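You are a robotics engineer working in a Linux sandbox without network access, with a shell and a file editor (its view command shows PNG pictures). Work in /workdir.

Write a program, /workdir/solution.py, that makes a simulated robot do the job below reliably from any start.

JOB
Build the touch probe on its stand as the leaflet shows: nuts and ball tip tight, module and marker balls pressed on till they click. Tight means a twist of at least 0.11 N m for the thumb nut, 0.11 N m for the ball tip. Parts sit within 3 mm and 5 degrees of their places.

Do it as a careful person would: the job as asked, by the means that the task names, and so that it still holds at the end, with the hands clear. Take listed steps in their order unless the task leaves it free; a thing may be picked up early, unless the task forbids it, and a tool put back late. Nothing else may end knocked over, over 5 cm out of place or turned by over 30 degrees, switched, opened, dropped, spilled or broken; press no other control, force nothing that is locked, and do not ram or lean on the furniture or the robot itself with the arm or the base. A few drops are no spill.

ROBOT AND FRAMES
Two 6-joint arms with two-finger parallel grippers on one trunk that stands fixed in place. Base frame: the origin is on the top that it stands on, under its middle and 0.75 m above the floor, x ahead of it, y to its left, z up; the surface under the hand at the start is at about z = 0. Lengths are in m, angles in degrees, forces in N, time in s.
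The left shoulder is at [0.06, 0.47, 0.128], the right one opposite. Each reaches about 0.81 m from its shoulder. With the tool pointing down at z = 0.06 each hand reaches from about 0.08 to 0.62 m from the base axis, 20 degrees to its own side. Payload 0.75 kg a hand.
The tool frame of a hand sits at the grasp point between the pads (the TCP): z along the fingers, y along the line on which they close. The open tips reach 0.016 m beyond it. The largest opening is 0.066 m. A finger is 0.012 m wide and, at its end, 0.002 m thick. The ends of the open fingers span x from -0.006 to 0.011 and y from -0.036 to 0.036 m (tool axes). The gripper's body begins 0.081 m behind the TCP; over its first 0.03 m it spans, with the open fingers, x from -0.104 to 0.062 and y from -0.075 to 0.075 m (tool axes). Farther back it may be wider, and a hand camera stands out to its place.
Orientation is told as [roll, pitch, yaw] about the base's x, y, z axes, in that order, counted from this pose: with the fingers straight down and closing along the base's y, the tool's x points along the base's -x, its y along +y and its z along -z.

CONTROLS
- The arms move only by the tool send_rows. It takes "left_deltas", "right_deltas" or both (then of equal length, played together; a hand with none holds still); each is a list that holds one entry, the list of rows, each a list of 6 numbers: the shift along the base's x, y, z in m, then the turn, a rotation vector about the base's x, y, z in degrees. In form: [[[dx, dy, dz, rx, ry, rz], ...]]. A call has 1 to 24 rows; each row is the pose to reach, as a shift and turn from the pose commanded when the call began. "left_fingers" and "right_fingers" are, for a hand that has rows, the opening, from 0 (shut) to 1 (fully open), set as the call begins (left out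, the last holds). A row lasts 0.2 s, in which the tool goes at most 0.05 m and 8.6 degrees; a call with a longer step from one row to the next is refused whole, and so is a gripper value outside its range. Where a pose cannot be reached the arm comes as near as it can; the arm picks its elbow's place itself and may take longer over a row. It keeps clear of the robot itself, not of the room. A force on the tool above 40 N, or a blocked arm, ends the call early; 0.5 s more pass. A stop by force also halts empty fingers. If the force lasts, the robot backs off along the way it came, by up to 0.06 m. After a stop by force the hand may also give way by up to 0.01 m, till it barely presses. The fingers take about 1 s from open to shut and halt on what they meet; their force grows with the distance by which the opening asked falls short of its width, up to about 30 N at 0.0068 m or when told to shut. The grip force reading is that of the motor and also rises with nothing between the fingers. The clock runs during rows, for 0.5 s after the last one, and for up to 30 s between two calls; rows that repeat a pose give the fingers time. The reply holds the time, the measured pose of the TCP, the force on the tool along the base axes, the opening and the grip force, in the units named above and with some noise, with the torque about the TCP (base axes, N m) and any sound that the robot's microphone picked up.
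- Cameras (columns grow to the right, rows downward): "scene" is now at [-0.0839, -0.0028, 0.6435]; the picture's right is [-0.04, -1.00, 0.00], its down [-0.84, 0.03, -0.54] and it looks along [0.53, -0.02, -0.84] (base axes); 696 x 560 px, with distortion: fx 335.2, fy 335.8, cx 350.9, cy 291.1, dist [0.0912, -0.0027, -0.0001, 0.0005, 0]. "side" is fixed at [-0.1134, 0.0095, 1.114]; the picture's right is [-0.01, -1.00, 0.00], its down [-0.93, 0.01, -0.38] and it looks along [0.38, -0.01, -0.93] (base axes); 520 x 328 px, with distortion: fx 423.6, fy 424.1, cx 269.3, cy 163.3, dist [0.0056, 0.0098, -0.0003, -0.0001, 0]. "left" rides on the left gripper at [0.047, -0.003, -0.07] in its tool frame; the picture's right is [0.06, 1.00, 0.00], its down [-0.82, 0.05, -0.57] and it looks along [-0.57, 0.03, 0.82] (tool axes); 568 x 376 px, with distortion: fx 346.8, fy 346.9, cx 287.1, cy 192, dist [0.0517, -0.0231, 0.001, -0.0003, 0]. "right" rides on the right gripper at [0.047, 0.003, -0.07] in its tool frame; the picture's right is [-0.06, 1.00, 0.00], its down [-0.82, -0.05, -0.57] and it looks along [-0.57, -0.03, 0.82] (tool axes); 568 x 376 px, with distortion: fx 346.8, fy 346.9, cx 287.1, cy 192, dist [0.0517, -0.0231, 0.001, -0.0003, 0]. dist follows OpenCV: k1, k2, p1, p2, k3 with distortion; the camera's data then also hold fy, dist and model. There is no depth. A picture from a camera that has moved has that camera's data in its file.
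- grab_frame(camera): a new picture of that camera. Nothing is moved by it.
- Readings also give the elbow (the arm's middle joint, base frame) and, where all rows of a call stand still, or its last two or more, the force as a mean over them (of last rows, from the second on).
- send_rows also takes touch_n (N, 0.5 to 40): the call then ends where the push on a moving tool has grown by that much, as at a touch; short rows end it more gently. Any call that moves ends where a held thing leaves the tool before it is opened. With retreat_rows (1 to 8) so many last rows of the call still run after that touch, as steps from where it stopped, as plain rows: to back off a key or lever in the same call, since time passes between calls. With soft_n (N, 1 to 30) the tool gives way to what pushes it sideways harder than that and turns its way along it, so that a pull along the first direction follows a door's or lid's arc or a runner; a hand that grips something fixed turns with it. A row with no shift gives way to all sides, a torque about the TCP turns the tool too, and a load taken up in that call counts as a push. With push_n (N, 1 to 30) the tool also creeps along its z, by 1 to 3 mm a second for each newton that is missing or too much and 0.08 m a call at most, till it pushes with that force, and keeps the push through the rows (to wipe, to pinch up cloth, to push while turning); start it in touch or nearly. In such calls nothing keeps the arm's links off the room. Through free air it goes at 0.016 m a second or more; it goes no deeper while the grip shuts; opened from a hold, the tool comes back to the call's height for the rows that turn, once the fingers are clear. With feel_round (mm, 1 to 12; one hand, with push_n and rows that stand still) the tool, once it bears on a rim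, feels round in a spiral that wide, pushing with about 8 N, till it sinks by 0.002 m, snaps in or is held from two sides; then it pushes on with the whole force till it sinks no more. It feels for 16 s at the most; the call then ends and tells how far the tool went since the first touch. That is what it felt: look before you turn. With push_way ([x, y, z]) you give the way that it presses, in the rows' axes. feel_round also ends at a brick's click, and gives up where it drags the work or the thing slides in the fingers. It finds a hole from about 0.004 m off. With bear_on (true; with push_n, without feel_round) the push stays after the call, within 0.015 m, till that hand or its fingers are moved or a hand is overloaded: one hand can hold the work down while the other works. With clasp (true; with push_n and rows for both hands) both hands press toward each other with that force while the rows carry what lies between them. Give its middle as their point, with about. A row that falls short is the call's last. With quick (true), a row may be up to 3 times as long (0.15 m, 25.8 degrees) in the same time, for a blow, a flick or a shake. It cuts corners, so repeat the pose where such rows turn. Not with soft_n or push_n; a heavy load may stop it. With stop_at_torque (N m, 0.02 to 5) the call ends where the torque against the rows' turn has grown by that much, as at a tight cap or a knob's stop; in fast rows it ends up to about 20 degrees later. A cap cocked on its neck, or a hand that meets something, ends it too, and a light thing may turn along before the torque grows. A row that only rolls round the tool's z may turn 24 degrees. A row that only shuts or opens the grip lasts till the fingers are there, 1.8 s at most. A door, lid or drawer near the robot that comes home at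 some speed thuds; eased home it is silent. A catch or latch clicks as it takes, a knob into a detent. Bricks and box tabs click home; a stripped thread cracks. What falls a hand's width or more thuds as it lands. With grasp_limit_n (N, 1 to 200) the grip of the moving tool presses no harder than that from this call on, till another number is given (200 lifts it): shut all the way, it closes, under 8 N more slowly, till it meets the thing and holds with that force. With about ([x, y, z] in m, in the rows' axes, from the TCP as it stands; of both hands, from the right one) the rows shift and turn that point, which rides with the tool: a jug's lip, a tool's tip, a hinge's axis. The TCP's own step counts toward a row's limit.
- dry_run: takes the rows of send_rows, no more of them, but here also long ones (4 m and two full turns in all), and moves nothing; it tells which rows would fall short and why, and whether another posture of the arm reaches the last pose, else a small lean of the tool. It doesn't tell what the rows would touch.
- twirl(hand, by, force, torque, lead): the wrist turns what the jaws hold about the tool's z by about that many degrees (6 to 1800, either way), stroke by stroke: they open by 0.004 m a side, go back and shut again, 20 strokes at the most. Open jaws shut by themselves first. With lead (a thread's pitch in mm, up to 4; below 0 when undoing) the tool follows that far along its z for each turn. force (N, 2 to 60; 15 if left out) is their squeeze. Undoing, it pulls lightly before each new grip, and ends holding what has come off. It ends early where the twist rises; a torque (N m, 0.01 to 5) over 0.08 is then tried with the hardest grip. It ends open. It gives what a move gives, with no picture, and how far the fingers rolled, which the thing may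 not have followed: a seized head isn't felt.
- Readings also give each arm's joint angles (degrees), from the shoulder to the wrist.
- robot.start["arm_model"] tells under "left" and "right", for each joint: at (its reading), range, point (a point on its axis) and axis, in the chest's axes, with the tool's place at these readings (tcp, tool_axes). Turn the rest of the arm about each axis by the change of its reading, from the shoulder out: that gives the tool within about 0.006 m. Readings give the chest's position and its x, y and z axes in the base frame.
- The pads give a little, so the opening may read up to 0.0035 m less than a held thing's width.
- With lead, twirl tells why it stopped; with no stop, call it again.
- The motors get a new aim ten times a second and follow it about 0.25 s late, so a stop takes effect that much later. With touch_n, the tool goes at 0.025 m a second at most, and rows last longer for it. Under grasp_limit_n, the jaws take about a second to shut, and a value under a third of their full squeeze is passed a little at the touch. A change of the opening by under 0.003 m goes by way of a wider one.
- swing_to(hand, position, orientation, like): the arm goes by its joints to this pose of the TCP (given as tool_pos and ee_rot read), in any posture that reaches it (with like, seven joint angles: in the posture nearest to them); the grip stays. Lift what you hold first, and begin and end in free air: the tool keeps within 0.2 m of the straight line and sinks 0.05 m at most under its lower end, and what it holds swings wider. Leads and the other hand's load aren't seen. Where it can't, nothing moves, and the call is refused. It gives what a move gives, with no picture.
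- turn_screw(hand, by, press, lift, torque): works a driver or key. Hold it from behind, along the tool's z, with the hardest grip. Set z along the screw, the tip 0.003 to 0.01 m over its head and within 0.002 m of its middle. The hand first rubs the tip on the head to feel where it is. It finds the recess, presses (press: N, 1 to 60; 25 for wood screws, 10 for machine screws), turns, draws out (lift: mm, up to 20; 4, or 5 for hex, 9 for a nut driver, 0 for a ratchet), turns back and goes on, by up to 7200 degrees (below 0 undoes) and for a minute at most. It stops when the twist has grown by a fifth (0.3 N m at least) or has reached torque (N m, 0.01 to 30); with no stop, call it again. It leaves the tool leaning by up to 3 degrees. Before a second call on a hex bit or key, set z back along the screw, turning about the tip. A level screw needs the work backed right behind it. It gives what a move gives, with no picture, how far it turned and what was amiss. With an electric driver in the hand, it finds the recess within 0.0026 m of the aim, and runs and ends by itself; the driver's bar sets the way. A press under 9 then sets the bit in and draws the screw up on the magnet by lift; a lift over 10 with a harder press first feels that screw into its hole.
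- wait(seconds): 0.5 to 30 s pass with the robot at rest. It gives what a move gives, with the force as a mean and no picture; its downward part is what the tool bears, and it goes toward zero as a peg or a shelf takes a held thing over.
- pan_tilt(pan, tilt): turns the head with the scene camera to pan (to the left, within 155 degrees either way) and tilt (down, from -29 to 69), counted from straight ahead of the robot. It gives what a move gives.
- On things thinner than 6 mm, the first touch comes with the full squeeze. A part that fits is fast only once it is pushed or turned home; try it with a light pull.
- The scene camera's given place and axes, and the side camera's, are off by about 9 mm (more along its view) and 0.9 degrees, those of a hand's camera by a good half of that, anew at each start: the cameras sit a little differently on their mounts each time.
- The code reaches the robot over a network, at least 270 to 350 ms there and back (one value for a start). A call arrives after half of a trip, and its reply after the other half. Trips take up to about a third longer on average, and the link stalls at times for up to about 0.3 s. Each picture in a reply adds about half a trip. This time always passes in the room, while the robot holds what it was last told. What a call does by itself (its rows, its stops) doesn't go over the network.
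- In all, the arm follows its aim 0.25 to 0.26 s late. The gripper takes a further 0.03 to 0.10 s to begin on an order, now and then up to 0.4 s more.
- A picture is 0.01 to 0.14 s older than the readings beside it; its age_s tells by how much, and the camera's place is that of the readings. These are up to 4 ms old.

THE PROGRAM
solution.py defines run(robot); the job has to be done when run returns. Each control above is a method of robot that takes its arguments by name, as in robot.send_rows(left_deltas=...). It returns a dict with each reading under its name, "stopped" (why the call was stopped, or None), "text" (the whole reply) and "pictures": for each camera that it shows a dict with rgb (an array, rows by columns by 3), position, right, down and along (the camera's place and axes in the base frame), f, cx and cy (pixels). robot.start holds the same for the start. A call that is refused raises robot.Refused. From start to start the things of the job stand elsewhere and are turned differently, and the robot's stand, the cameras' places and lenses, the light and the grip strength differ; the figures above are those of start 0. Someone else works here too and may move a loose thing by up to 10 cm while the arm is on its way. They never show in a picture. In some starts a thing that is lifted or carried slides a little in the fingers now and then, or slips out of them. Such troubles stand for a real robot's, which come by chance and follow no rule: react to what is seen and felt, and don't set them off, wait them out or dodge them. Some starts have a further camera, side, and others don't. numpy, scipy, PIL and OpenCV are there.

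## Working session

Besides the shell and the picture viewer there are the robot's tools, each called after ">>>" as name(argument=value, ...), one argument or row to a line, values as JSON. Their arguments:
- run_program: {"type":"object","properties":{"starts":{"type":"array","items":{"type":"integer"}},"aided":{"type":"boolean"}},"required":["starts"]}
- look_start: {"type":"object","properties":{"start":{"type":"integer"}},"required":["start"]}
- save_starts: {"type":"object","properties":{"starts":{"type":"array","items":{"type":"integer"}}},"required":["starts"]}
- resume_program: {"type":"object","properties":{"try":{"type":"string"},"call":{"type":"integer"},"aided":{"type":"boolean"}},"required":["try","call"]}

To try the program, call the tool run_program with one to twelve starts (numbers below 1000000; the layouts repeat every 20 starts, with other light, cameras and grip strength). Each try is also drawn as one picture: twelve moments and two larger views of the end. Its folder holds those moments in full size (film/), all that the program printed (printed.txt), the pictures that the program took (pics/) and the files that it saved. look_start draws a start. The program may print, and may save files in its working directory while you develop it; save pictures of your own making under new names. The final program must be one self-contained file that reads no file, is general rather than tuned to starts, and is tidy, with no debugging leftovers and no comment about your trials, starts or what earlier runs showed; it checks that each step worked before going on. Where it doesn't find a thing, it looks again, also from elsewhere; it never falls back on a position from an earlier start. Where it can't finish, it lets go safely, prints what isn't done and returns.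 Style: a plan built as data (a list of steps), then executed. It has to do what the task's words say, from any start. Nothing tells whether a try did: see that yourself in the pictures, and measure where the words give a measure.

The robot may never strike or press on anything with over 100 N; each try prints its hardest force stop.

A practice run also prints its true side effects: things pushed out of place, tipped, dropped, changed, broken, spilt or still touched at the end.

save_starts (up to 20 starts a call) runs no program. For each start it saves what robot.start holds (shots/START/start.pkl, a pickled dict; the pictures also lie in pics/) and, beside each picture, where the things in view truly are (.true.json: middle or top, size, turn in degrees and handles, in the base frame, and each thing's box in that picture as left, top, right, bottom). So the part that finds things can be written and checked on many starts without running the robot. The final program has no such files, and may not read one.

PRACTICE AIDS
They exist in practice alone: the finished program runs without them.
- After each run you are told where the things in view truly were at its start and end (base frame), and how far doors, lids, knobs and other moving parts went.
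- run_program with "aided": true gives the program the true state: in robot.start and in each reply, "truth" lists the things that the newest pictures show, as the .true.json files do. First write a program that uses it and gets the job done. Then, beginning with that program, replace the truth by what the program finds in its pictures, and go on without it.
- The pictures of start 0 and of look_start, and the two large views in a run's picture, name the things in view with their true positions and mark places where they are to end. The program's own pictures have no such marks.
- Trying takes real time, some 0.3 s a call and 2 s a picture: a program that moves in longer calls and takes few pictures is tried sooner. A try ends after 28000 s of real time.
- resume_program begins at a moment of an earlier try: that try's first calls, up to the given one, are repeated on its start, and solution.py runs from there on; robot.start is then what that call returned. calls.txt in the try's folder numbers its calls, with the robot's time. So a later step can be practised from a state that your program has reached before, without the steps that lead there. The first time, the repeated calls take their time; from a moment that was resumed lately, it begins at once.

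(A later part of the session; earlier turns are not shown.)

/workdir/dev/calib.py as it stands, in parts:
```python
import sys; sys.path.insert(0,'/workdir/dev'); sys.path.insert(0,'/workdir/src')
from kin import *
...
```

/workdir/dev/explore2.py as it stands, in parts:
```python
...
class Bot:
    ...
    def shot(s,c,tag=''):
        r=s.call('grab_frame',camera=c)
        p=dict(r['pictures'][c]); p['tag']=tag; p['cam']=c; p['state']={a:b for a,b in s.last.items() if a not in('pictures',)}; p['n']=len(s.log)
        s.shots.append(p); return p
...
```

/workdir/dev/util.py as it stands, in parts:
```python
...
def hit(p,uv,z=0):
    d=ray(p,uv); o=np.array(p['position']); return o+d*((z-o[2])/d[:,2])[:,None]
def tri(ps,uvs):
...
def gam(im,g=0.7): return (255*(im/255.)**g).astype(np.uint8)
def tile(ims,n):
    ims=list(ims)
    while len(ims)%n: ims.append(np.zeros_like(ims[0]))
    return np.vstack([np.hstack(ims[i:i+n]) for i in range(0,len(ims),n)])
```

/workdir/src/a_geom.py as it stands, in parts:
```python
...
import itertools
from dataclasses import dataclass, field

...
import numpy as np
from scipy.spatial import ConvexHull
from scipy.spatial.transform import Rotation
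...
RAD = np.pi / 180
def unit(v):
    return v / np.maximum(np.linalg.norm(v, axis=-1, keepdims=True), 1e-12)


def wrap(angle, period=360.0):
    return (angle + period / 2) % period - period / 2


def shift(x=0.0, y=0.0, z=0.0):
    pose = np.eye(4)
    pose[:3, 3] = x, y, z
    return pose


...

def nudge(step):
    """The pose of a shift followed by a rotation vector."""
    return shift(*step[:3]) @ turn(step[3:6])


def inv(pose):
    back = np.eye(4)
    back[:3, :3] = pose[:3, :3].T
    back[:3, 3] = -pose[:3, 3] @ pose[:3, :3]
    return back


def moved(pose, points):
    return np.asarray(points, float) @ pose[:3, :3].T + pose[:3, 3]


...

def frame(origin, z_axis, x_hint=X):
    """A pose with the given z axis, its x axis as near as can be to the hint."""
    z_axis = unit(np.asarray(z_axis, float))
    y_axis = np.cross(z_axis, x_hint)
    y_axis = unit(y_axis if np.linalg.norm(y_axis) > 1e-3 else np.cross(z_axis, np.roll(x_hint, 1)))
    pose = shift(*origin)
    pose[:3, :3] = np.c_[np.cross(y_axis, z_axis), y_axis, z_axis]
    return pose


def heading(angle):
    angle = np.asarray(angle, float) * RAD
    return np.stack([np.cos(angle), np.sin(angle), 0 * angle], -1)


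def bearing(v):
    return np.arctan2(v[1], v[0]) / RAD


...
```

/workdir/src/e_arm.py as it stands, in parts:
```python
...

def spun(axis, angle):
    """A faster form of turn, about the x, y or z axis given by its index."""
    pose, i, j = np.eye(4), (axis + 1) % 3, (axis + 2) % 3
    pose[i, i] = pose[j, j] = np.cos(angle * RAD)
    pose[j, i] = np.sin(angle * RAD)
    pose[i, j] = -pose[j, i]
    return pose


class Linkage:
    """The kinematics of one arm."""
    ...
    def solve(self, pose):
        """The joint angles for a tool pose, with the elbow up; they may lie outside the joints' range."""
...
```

```bash
cd /workdir
python - <<'E'
s=open('/workdir/src/a_geom.py').read()
s=s.replace('''def nudge(step):''','''def spun(axis, angle):
    """A turn about the x, y or z axis, given by its index."""
    pose, i, j = np.eye(4), (axis + 1) % 3, (axis + 2) % 3
    pose[i, i] = pose[j, j] = np.cos(angle * RAD)
    pose[j, i] = np.sin(angle * RAD)
    pose[i, j] = -pose[j, i]
    return pose


def nudge(step):''')
s=s.replace('''def frame(origin''','''def about(point, step):
    """The motion, in base axes, that turns about a point and shifts it."""
    return shift(*point) @ nudge(step) @ shift(*-point)


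def frame(origin''')
s=s.replace('''def wrap(''','''def norm(v):
    return np.linalg.norm(v, axis=-1)


def wrap(''')
open('/workdir/src/a_geom.py','w').write(s)
E
cat > src/b_solids.py <<'E'
from a_geom import *

# ---------------------------------------------------------------- solids
# A solid is convex and of one colour. It has bounding planes, patches (points on its surface, with
# normals as long as the area they stand for), and it gives points and tangents on its edges.


def samples(length):
    """How many points stand for an edge of this length."""
    return int(min(max(round(2.2 * length ** 0.75), 2), 110))


def line_points(start, end):
    count = samples(norm(end - start))
    share = (np.arange(count)[:, None] + 0.5) / count
    return np.hstack([start + share * (end - start), 0 * share + unit(end - start)])


def circle_points(centre, radius, axes=np.eye(3)):
    angles = np.linspace(0, 360, samples(6.3 * radius), endpoint=False)
    return np.hstack([centre + radius * heading(angles) @ axes.T, heading(angles + 90) @ axes.T])


def outside(across, along):
    """The distance from a solid, given the distances from its side and from its nearer end."""
    return np.hypot(np.maximum(across, 0), np.maximum(along, 0)) + np.minimum(np.maximum(across, along), 0)


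class Cone:
    """An upright cylinder or truncated cone."""

    def __init__(self, colour, radius, low, high, top_radius=None, at=(0, 0), rims=(0, 1), bevel=0.25):
        self.colour, self.radii = colour, (radius, top_radius or radius)
        self.ends = np.array([[at[0], at[1], low], [at[0], at[1], high]], float)
        self.slope = (self.radii[0] - self.radii[1]) / (high - low)
        self.rims = [circle_points(self.ends[i] + (1 - 2 * i) * bevel * Z, self.radii[i] - bevel) for i in rims]
        around = heading(np.arange(0, 360, 10 if radius > 20 else 20))
        self.corners = np.concatenate([end + r * around for end, r in zip(self.ends, self.radii)])
        normals = unit(around + self.slope * Z)
        offsets = -np.sum(normals * (self.ends[0] + np.cos(np.pi / len(around)) * radius * around), 1)
        self.planes = np.r_[np.c_[normals, offsets], [[0, 0, -1, low], [0, 0, 1, -high]]]
        share = np.pi / len(around)
        self.patches = np.concatenate(
            [np.c_[self.ends.mean(0) + np.mean(self.radii) * around, normals * 2 * share * radius * (high - low)]]
            + [np.c_[end + 0.75 * r * around, 0 * around + way * share * r * r]
               for end, r, way in zip(self.ends, self.radii, (-Z, Z))])

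    def edges(self, eye):
        sight = eye - self.ends[0]
        graze = (self.radii[0] - self.slope * sight[2]) / max(np.hypot(*sight[:2]), 1e-6)
        if abs(graze) >= 1:
            return self.rims
        sides = heading(bearing(sight) + np.array([-1, 1]) * np.arccos(graze) / RAD)
        return self.rims + [line_points(*(self.ends + np.outer(self.radii, side))) for side in sides]

    def distance(self, points):
        low, high = self.ends[:, 2]
        radius = self.radii[0] - self.slope * (np.clip(points[..., 2], low, high) - low)
        return outside(norm(points[..., :2] - self.ends[0, :2]) - radius,
                       np.maximum(low - points[..., 2], points[..., 2] - high))


class Ball:
    def __init__(self, colour, radius, height):
        self.colour, self.radius, self.centre = colour, radius, height * Z
        level = np.linspace(-1, 1, 90)[:, None]
        normals = heading(137.5 * np.arange(90)) * np.sqrt(1 - level ** 2) + level * Z
        self.corners = self.centre + radius * normals
        self.planes = np.c_[normals, -normals @ self.centre - 0.96 * radius]
        self.patches = np.c_[self.corners, normals * 4 * np.pi * radius ** 2 / 45][::2]

    def edges(self, eye):
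        sight = eye - self.centre
        share = min(self.radius ** 2 / (sight @ sight), 0.9)
        return [circle_points(self.centre + share * sight, self.radius * np.sqrt(1 - share),
                              frame((0, 0, 0), sight)[:3, :3])]

    def distance(self, points):
        return norm(points - self.centre) - self.radius


class Prism:
    """An upright prism on a convex outline that runs anticlockwise."""

    def __init__(self, colour, outline, low, high, sides=None):
        self.colour, self.low, self.high = colour, low, high
        foot, top = outline + low * Z, outline + high * Z
        self.corners = np.r_[foot, top]
        runs = np.roll(outline, -1, 0) - outline
        normals = unit(np.cross(runs, Z))
        self.planes = np.r_[np.c_[normals, -np.sum(normals * foot, 1)], [[0, 0, -1, low], [0, 0, 1, -high]]]
        lines = [(ring[i], ring[i] + runs[i]) for ring in (foot, top) for i in sides or range(len(ring))]
        self.lines = [np.concatenate([line_points(*ends) for ends in lines + ([] if sides else [*zip(foot, top)])])]
        middle = outline.mean(0)
        wedges = np.cross(outline - middle, runs) / 6
        self.patches = np.concatenate([
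            np.r_[np.c_[spots + (low + high) / 2 * Z, np.cross(runs, Z) * (high - low) / 3],
                  np.c_[0.7 * spots + 0.3 * middle + high * Z, wedges],
                  np.c_[0.7 * spots + 0.3 * middle + low * Z, -wedges]]
            for spots in (outline + share * runs for share in (0.2, 0.5, 0.8))])

    def edges(self, eye):
        return self.lines

    def distance(self, points):
        return outside((points @ self.planes[:-2, :3].T + self.planes[:-2, 3]).max(-1),
                       np.maximum(self.low - points[..., 2], points[..., 2] - self.high))


def oblong(length, width, at=(0, 0), angle=0):
    corners = np.array([[-1, -1, 0], [1, -1, 0], [1, 1, 0], [-1, 1, 0]]) * [length / 2, width / 2, 0]
    return moved(spun(2, angle), corners + [at[0], at[1], 0])


def hexagon(flats):
    return heading(np.arange(6) * 60) * flats / 3 ** 0.5


def rim(radius, height, at=(0, 0)):
    return circle_points(np.array([at[0], at[1], height], float), radius)


def border(outline, height):
    return np.concatenate([line_points(a + height * Z, b + height * Z)
                           for a, b in zip(outline, np.roll(outline, -1, 0))])


class Shape:
    """A rigid thing: solids, and marks on them such as the rims of holes."""

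    def __init__(self, solids, marks=()):
        self.solids, self.marks = list(solids), np.concatenate([np.zeros((0, 6)), *marks])
        self.corners = np.concatenate([solid.corners for solid in self.solids])
        self.patches = np.concatenate([solid.patches for solid in self.solids])
        self.colours = np.concatenate([[solid.colour] * len(solid.patches) for solid in self.solids])
        self.height = self.corners[:, 2].max()
        self.radius = norm(self.corners[:, :2]).max()
        self.middle = Z * (self.height + self.corners[:, 2].min()) / 2
        self.size = norm(self.corners - self.middle).max()

    def entered(self, eye, points, margin=-0.35):
        """Where the rays from the eye through the points enter the shape, grown by the margin: 1 is at the point."""
        first = np.full(len(points), np.inf)
        for solid in self.solids:
            rate = solid.planes[:, :3] @ (points - eye).T + 1e-9
            cross = (margin - solid.planes[:, :3] @ eye - solid.planes[:, 3])[:, None] / rate
            enter = np.maximum(np.where(rate < 0, cross, 0).max(0), 0)
            first = np.where(enter < np.where(rate > 0, cross, np.inf).min(0), np.minimum(first, enter), first)
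        return first

    def aspect(self, eye):
        """What an eye sees: edges with their weights, and patches with their weights and colours."""
        edges = np.concatenate([edge for solid in self.solids for edge in solid.edges(eye)] + [self.marks])
        facing = np.sum(unit(eye - self.patches[:, :3]) * self.patches[:, 3:], 1)
        front = np.flatnonzero(facing > 0.25 * norm(self.patches[:, 3:]))
        at_edge, at_patch = np.split(self.entered(eye, np.r_[edges, self.patches[front]][:, :3]), [len(edges)])
        weights = np.where(np.isinf(at_edge), 1.0, 0.4)
        weights[len(edges) - len(self.marks):] = 1.0
        seen = at_edge > 1
        if len(self.solids) > 1:
            seen &= np.sum([solid.distance(edges[:, :3] - 0.6 * Z) < -0.35 for solid in self.solids], 0) < 1 + (
                self.distance(edges[:, :3] + 0.6 * Z) < 0.2) + (weights == 1)
        front = front[at_patch > 1]
        return edges[seen], weights[seen], self.patches[front, :3], facing[front], self.colours[front]

    def distance(self, points):
        """Each point's distance from the shape; below zero inside it."""
        return np.min([solid.distance(points) for solid in self.solids], 0)
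E
cat > src/c_parts.py <<'E'
from b_solids import *

# ---------------------------------------------------------------- the parts of the probe
# Each part's frame lies at its foot, with z along its axis as it is built in.

DARK, METAL, WHITE, TEAL, GREEN, RED, BRASS, BLUE, WOOD = range(9)
THIRDS = (0, 120, 240)
STUDS = [36 * heading(angle) for angle in THIRDS]
POCKETS = [34 * heading(angle + 60) for angle in THIRDS]
PINS = [50 * heading(angle) for angle in THIRDS]


@dataclass(eq=False)
class Kind:
    name: str
    shape: Shape
    period: int = 0  # the turn about its axis after which it looks the same; 0 if it is round
    width: float = 0  # between the fingers
    holds: tuple = ()  # places to grip it: x, y, z and the direction of the closing line
    reversible: bool = False


STAND = Kind("stand", Shape(
    [Prism(DARK, oblong(129.6, 129.6), 1.5, 13.2), Cone(METAL, 48, 26.3, 36.2)]
    + [Cone(METAL, 2.85, 36, 83, at=stud, rims=()) for stud in STUDS]
    + [Cone(METAL, 2.85, 83, 84.2, 1.9, at=stud, rims=(1,), bevel=0) for stud in STUDS],
    [border(oblong(9.2, 19.1), 36)]), 360)
MODULE = Kind("amplifier module", Shape(
    [Prism(GREEN, oblong(19.7, 25.7), 6.1, 22.9), Prism(DARK, oblong(7.8, 18), 0, 6.1)],
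    [border(oblong(9.2, 9.8), 23)]), 180, 20, ((0, 0, 18.5, 0),))
RING = Kind("sensor ring", Shape(
    [Cone(DARK, 48, 0, 12)],
    [rim(20, 12)] + [rim(3.45, 12, stud) for stud in STUDS] + [rim(10.45, 12, pocket) for pocket in POCKETS]),
    120, 28, tuple((*pocket[:2], 7, bearing(pocket)) for pocket in POCKETS))
CELL = Kind("load cell", Shape(
    [Cone(METAL, 10, 0, 6, rims=(0,)), Cone(BLUE, 10, 6, 10.3, rims=()), Cone(METAL, 10, 10.3, 12, rims=(1,)),
     Cone(METAL, 3.4, 12, 14, rims=(1,))]), 0, 20, ((0, 0, 9, 0),))
PLATE = Kind("tool plate", Shape(
    [Cone(METAL, 48, 0, 6), Cone(METAL, 13, 6, 18), Prism(METAL, hexagon(10), 18, 81),
     Cone(METAL, 3, 81, 93, rims=(1,))],
    [rim(3.5, 6, stud) for stud in STUDS]), 120, 10, tuple((0, 0, 66, angle + 30) for angle in THIRDS))
BUSH = Kind("spring bush", Shape([Cone(TEAL, 8, 0, 10)], [rim(3.4, 0), rim(3.4, 10)]),
            0, 16, ((0, 0, 7, 0),), reversible=True)
NUT = Kind("thumb nut", Shape([Cone(BRASS, 6.8, 0, 4, rims=(0,)), Cone(BRASS, 10, 4, 15)], [rim(3.5, 0), rim(3.5, 15)]),
           0, 20, ((0, 0, 10.5, 0),))
STEM = Kind("probe stem", Shape([Cone(RED, 10, 0, 55)], [rim(6, 0), rim(6, 55)]),
            0, 20, ((0, 0, 40, 0),), reversible=True)
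STAR = Kind("marker star", Shape(
    [Cone(METAL, 13.4, 0, 8, bevel=0)]
    + [Prism(METAL, oblong(47, 12, (35.5, 0), angle), 0, 8, sides=(0, 1, 2)) for angle in THIRDS]
    + [Cone(METAL, 2, 8, 14, at=pin, rims=(1,)) for pin in PINS],
    [border(hexagon(10.7), 8)]), 120, 12, tuple((*(28 * heading(angle))[:2], 5.5, angle + 90) for angle in THIRDS))
TIP = Kind("ball tip", Shape(
    [Cone(METAL, 11, 0, 14), Cone(METAL, 9, 14, 18.7, 3.85, rims=()), Cone(METAL, 3.85, 18.7, 33, rims=()),
     Ball(METAL, 8, 39.2)], [rim(3.5, 0)]), 0, 22, ((0, 0, 9, 0),))
MARKER = Kind("marker ball", Shape([Cone(DARK, 6.1, 0, 9.5, rims=(0,)), Ball(WHITE, 8, 14.8)]),
              0, 16, ((0, 0, 14.3, 0),))


@dataclass(eq=False)
class Thing:
    kind: Kind
    pose: np.ndarray
    score: float = 1.0
    built_in: bool = False

    @property
    def middle(self):
        return moved(self.pose, self.kind.shape.middle)

    @property
    def bottom(self):
        return moved(self.pose, self.kind.shape.corners)[:, 2].min()

    def distance(self, points):
        return self.kind.shape.distance(moved(inv(self.pose), points))
E
cat > src/d_vision.py <<'E'
from c_parts import *

# ---------------------------------------------------------------- pictures

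FINGER_COVER = np.array([[8.3, 0, 17.5], [8.5, 1.7, 15.5], [17.8, 22.5, -31], [23.5, 20, -42.5],
                         [23.5, 60, -42.5], [-25, 90, -45], [-24, 6, -45], [-1.5, -0.2, 15.8]])


def doubts(place, lean, spin=None):
    """The covariance of a pose in base axes, from its likely errors of place, lean and spin."""
    return np.diag(np.r_[np.ones(3) * place, lean, lean, lean if spin is None else spin] ** 2)


class Picture:
    """A camera's picture, with the means to match shapes against it."""

    def __init__(self, shot, pose=None):
        self.rgb = np.asarray(shot["rgb"], np.uint8)
        self.focal = np.array([shot["f"], shot.get("fy", shot["f"])])
        self.centre = np.array([shot["cx"], shot["cy"]])
        self.lens = np.array(shot.get("dist", np.zeros(5)), float)
        self.pose = frame(1000 * np.array(shot["position"]), shot["along"], shot["right"]) if pose is None else pose
        self.clear = np.ones(self.rgb.shape[:2], np.uint8)

    @property
    def eye(self):
        return self.pose[:3, 3]

    def cover_fingers(self, tool, opening):
        for side in (-1, 1):
            outline = self.pixels(moved(tool, (FINGER_COVER + opening / 2 * Y) * [1, side, 1]))
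            cv2.fillPoly(self.clear, [np.round(outline).astype(np.int32)], 0)
        self.clear = cv2.erode(self.clear, np.ones((5, 5), np.uint8))

    def pixels(self, points):
        local = (points - self.eye) @ self.pose[:3, :3]
        flat = local[..., :2] / np.maximum(local[..., 2:], 1)
        square = np.minimum(np.sum(flat ** 2, -1, keepdims=True), 2.5)
        return flat * (1 + square * (self.lens[0] + square * self.lens[1])) * self.focal + self.centre

    def ground(self, pixels, height):
        """Where the rays through the pixels reach a height."""
        matrix = np.array([[self.focal[0], 0, self.centre[0]], [0, self.focal[1], self.centre[1]], [0, 0, 1]])
        flat = cv2.undistortPoints(np.asarray(pixels, float).reshape(-1, 1, 2), matrix, self.lens)[:, 0]
        rays = np.c_[flat, np.ones(len(flat))] @ self.pose[:3, :3].T
        return self.eye + rays * (height - self.eye[2]) / np.minimum(rays[:, 2:], -0.01)

    def scale(self, point):
        """Pixels to the millimetre at a point."""
        return self.focal[0] / max((point - self.eye) @ self.pose[:3, 2], 1)

    def shows(self, points, others=()):
        """Which of the points lie in the picture, hidden neither by the fingers nor by other things."""
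        column, row = np.round(self.pixels(points)).astype(int).T
        shown = (column > 2) & (column < self.clear.shape[1] - 3) & (row > 2) & (row < self.clear.shape[0] - 3)
        shown[shown] = self.clear[row[shown], column[shown]] > 0
        for other in others:
            near = shown & (norm(np.cross(unit(points - self.eye), other.middle - self.eye)) < other.kind.shape.size)
            if near.any():
                back = inv(other.pose)
                shown[near] = other.kind.shape.entered(moved(back, self.eye), moved(back, points[near]), 0.3) > 0.99
        return shown

    @cached_property
    def smooth(self):
        """The picture with the contrast of its dark parts raised."""
        level = np.percentile(self.rgb.max(2)[self.clear > 0], 85) + 10
        return 300 * (cv2.GaussianBlur(self.rgb.astype(np.float32), (0, 0), 0.6) / np.float32(level) + 0.04) ** 0.6

    def grain(self, blur):
        """The direction of the edges, as cosine and sine of twice its angle; zero where there are none."""
        blurred = cv2.GaussianBlur(self.smooth, (0, 0), blur)
        across, down = cv2.Sobel(blurred, -1, 1, 0) / 8, cv2.Sobel(blurred, -1, 0, 1) / 8
        a, b, c = (across ** 2).mean(2), (down ** 2).mean(2), (across * down).mean(2)
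        return np.array([a - b, 2 * c]) * self.clear / (a + b + np.float32(9 / blur))

    @cached_property
    def layers(self):
        """The coarse grain, followed by how much each pixel looks like each colour."""
        return np.concatenate([self.grain(1.5), colour_layers(self.rgb, self.clear > 0) * self.clear]).astype(np.float16)

    def trace(self, thing, others=()):
        """The edges of a thing that should show (points, pixels, normals, weights), and its patches."""
        edges, weights, patches, areas, colours = thing.kind.shape.aspect(moved(inv(thing.pose), self.eye))
        points, patches = moved(thing.pose, edges[:, :3]), moved(thing.pose, patches)
        edge_shown, patch_shown = np.split(
            self.shows(np.r_[points, patches], [other for other in others if other is not thing]), [len(points)])
        points, ahead = points[edge_shown], 0.1 * edges[edge_shown, 3:] @ thing.pose[:3, :3].T
        pixels = self.pixels(points)
        runs = self.pixels(points + ahead) - pixels
        foreshortened = np.minimum(norm(runs) / (0.08 * self.scale(thing.middle)), 1)
        return Trace(points, pixels, unit(runs)[:, ::-1] * [-1, 1], weights[edge_shown] * foreshortened,
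                     self.pixels(patches[patch_shown]), areas[patch_shown], colours[patch_shown])

    def tally(self, layers, pixels, weights, reach, stride):
        """The weighted sum of the layers' values at the pixels, for every shift within reach."""
        steps = np.arange(-(reach // stride), reach // stride + 1) * stride
        column, row = np.round(pixels).astype(int).T
        rows = np.clip(row[:, None] + steps, 0, self.clear.shape[0] - 1)
        columns = np.clip(column[:, None] + steps, 0, self.clear.shape[1] - 1)
        values = self.layers[layers[:, None, None], rows[:, :, None], columns[:, None, :]]
        return np.tensordot(weights.astype(np.float32), values.astype(np.float32), 1), steps

    def slide(self, thing, reach, others=()):
        """Slides a thing across the line of sight to where it matches best, and scores it there."""
        trace, scale = self.trace(thing, others), self.scale(thing.middle)
        if len(trace.pixels) < 12:
            return Thing(thing.kind, thing.pose, 0.0)
        a, b = trace.normals.T
        share = trace.weights / (trace.weights.sum() + 6)
        totals = np.bincount(trace.colours, trace.areas)
        tint = trace.areas / np.sqrt(totals[trace.colours]) / (np.sqrt(totals).sum() + 1e-6)
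        scores, steps = self.tally(
            np.r_[np.repeat([0, 1], len(share)), trace.colours + 2], np.r_[trace.pixels, trace.pixels, trace.patches],
            np.r_[0.6 * share * (a * a - b * b), 0.6 * share * 2 * a * b, 0.4 * tint],
            int(reach * scale) + 1, 1 if reach * scale < 14 else 2 if reach * scale < 50 else 3)
        row, column = np.unravel_index(scores.argmax(), scores.shape)
        offset = self.pose[:3, :2] @ [steps[column], steps[row]] / scale
        return Thing(thing.kind, shift(*offset) @ thing.pose, scores[row, column])

    def edge_offsets(self, pixels, normals, reach):
        """How far along each normal the likeliest edge lies, and how clear it is."""
        steps = np.arange(-int(2 * reach) - 2, int(2 * reach) + 3) / 2
        profile = 0
        for aside in (-1.2, 0, 1.2):
            spots = (pixels + aside * normals[:, ::-1] * [-1, 1])[:, None] + normals[:, None] * steps[:, None]
            profile = profile + cv2.remap(self.smooth, spots.astype(np.float32), None, cv2.INTER_CUBIC,
                                          borderMode=cv2.BORDER_REPLICATE) / 3
        slope = norm(profile[:, 2:] - profile[:, :-2]) / 3 ** 0.5
        before, here, after, steps = slope[:, :-2], slope[:, 1:-1], slope[:, 2:], steps[2:-2]
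        merit = ((here >= before) & (here > after) & (here > 2)) * np.sqrt(here) * np.exp(-(steps / reach) ** 2)
        best = np.arange(len(pixels)), merit.argmax(1)
        between = (before - after)[best] / np.minimum((before - 2 * here + after)[best], -1e-6) / 4
        return steps[best[1]] + np.clip(between, -1, 1), (merit[best] > 0) * here[best] ** 2 / (here[best] ** 2 + 16)

    def fit(self, things, doubt, others=(), reach=4.0, pivot=None):
        """The motion that lays the things' edges on those of the picture, the doubt left, and the share that fits."""
        pivot = things[0].middle if pivot is None else pivot
        others = [other for other in others if other not in things]
        step, prior = np.zeros(6), np.linalg.inv(doubt)
        for span in np.geomspace(reach, 1.5, 7):
            shifted = [Thing(thing.kind, about(pivot, step) @ thing.pose) for thing in things]
            traces = [self.trace(thing, shifted + others) for thing in shifted]
            points, pixels, normals, weights = (np.concatenate([trace[i] for trace in traces]) for i in range(4))
            if len(points) < 12:
                return np.eye(4), doubt, 0.0
            offsets, clarity = self.edge_offsets(pixels, normals, span)
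            trust = weights * clarity / (1 + (3 * offsets / span) ** 2) ** 2 / (0.5 * span) ** 2
            rates = np.array([np.sum((self.pixels(moved(about(pivot + step[:3], way), points)) - pixels) * normals, 1)
                              for way in 0.01 * np.eye(6)]) / 0.01
            known = prior + (rates * trust) @ rates.T
            step = step + np.linalg.solve(known, rates @ (trust * offsets) - prior @ step)
        fitting = weights * np.sqrt(clarity) * np.exp(-(offsets / 1.1) ** 2)
        return about(pivot, step), np.linalg.inv(known), fitting.sum() / (weights.sum() + 3)


def colour_layers(rgb, clear):
    image = cv2.GaussianBlur(rgb.astype(np.float32), (0, 0), 0.8)
    bright = image.max(2) / np.percentile(image.max(2)[clear], 85)
    layers = np.zeros((9, *bright.shape), np.float32)
    layers[DARK] = np.clip((0.55 - bright) / 0.15, -1, 1)
    layers[METAL] = 0.5
    return layers


Trace = namedtuple("Trace", "points pixels normals weights patches areas colours")
E
sed -i 's/^from dataclasses import dataclass, field/from collections import namedtuple\nfrom dataclasses import dataclass\nfrom functools import cached_property/; s/^from scipy.spatial import ConvexHull/from scipy.optimize import least_squares/' src/a_geom.py
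cat > dev/show.py <<'E'
import sys,pickle,json,time,glob,os; sys.path.insert(0,'/workdir/src'); sys.path.insert(0,'/workdir/dev')
os.environ['OMP_NUM_THREADS']=os.environ['OPENBLAS_NUM_THREADS']='1'
from d_vision import *
from util import gam,tile
np.set_printoptions(precision=2,suppress=True,linewidth=220)
def draw(pic,things,zoom=1,crop=None,g=0.8,others=(),label=True,at=None,text=None):
    im=cv2.resize(gam(pic.rgb[:,:,::-1],g),None,fx=zoom,fy=zoom,interpolation=cv2.INTER_CUBIC)
    for t in things:
        tr=pic.trace(t,others)
        for u,w in zip(tr.pixels,tr.weights): cv2.circle(im,tuple(int(v) for v in np.round(((u+0.5)*zoom-0.5)*16)),9 if zoom>1 else 2,(255,0,255) if w>.45 else (255,255,0),-1,cv2.LINE_AA,4)
        if label and not crop and len(tr.pixels): cv2.putText(im,f'{t.kind.name.split()[-1]} {t.score:.2f}',tuple(int(v) for v in tr.pixels.max(0)*zoom),0,0.38,(0,0,255),1,cv2.LINE_AA)
    if crop:
        c=pic.pixels(things[0].middle if at is None else at)*zoom
        im=cv2.getRectSubPix(im,(crop,crop),(float(np.clip(round(c[0]),0,im.shape[1]-1))+.5,float(np.clip(round(c[1]),0,im.shape[0]-1))+.5))
    if text: cv2.putText(im,text,(3,12),0,0.42,(0,255,255),1,cv2.LINE_AA)
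    return im
def save(ims,n,name='a'): cv2.imwrite(f'/workdir/tmp/{name}.png',tile(ims,n))
E
cat > tmp/t.py <<'E'
import sys; sys.path.insert(0,'dev')
from show import *
ims=[]
for k in range(20):
    st=pickle.load(open(f'shots/{k}/start.pkl','rb')); p=Picture(st['pictures']['scene']); t0=time.time()
    best=max((p.slide(Thing(STAND,shift(x,y,0)@spun(2,a)),70) for x in (250,380) for y in (-130,0,130) for a in range(-45,45,15)),key=lambda t:t.score)
    g=p.ground(p.pixels(best.pose[:3,3]),0)[0]
    print(k,g,best.score,bearing(best.pose[:3,0]),time.time()-t0)
    ims.append(draw(p,[best],2,200))
save(ims,7)
for t in json.load(open('shots/0/pics/000_scene.true.json'))['things'][:1]: print(t)
print({t['name']:t['size'] for t in json.load(open('shots/0/pics/000_scene.true.json'))['things']})
E
python tmp/t.py
```

```text
0 [273.51   3.53   0.  ] 0.72543633 0.0 0.8306326866149902
1 [351.9 -39.6  -0. ] 0.68975484 0.0 0.7118608951568604
2 [336.2  -37.67   0.  ] 0.6660035 0.0 0.8618423938751221
3 [343.62 -42.47   0.  ] 0.6414894 0.0 0.8887629508972168
4 [354.83 -71.38   0.  ] 0.6748996 0.0 0.640589714050293
5 [275.7   42.86   0.  ] 0.6879268 0.0 0.6341891288757324
6 [336.86 -50.46   0.  ] 0.7093645 0.0 0.9143075942993164
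7 [355.8  -45.48   0.  ] 0.6707852 0.0 0.7883565425872803
8 [328.14  39.93   0.  ] 0.69106346 0.0 0.724294900894165
9 [331.16 -53.32   0.  ] 0.6882432 0.0 0.676682710647583
10 [334.27 -39.91   0.  ] 0.6674737 0.0 0.669013500213623
11 [334.24 -39.84   0.  ] 0.69916373 0.0 0.9234042167663574
12 [353.38 -37.82   0.  ] 0.7036165 0.0 0.9997262954711914
13 [271.63  44.9    0.  ] 0.6782999 0.0 0.7525453567504883
14 [351.71 -44.21   0.  ] 0.6681811 0.0 0.8230242729187012
15 [325.53 -41.36   0.  ] 0.6546423 0.0 0.6874358654022217
16 [325.45  40.16   0.  ] 0.6641444 0.0 0.6903514862060547
17 [348.98 -57.11   0.  ] 0.67518705 0.0 0.8718976974487305
18 [332.38 -63.4    0.  ] 0.6674144 0.0 0.6393942832946777
19 [281.64  -2.14   0.  ] 0.6858961 0.0 0.6987030506134033
{'name': 'sensor ring', 'centre': [0.361, 0.393, 0.014], 'size': [0.096, 0.095, 0.012], 'yaw': 42.0, 'tilt': 0, 'foot_top_z': [0.008, 0.02], 'box': [139, 264, 189, 303]}
{'sensor ring': [0.096, 0.095, 0.012], 'load cell': [0.02, 0.02, 0.014], 'tool plate': [0.096, 0.095, 0.093], 'spring bush': [0.016, 0.015, 0.01], 'probe stem': [0.021, 0.02, 0.055], 'marker star': [0.107, 0.093, 0.014], 'amplifier module': [0.026, 0.02, 0.023], 'thumb nut': [0.02, 0.019, 0.015], 'ball tip': [0.022, 0.021, 0.047], 'marker ball': [0.016, 0.016, 0.023]}
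```

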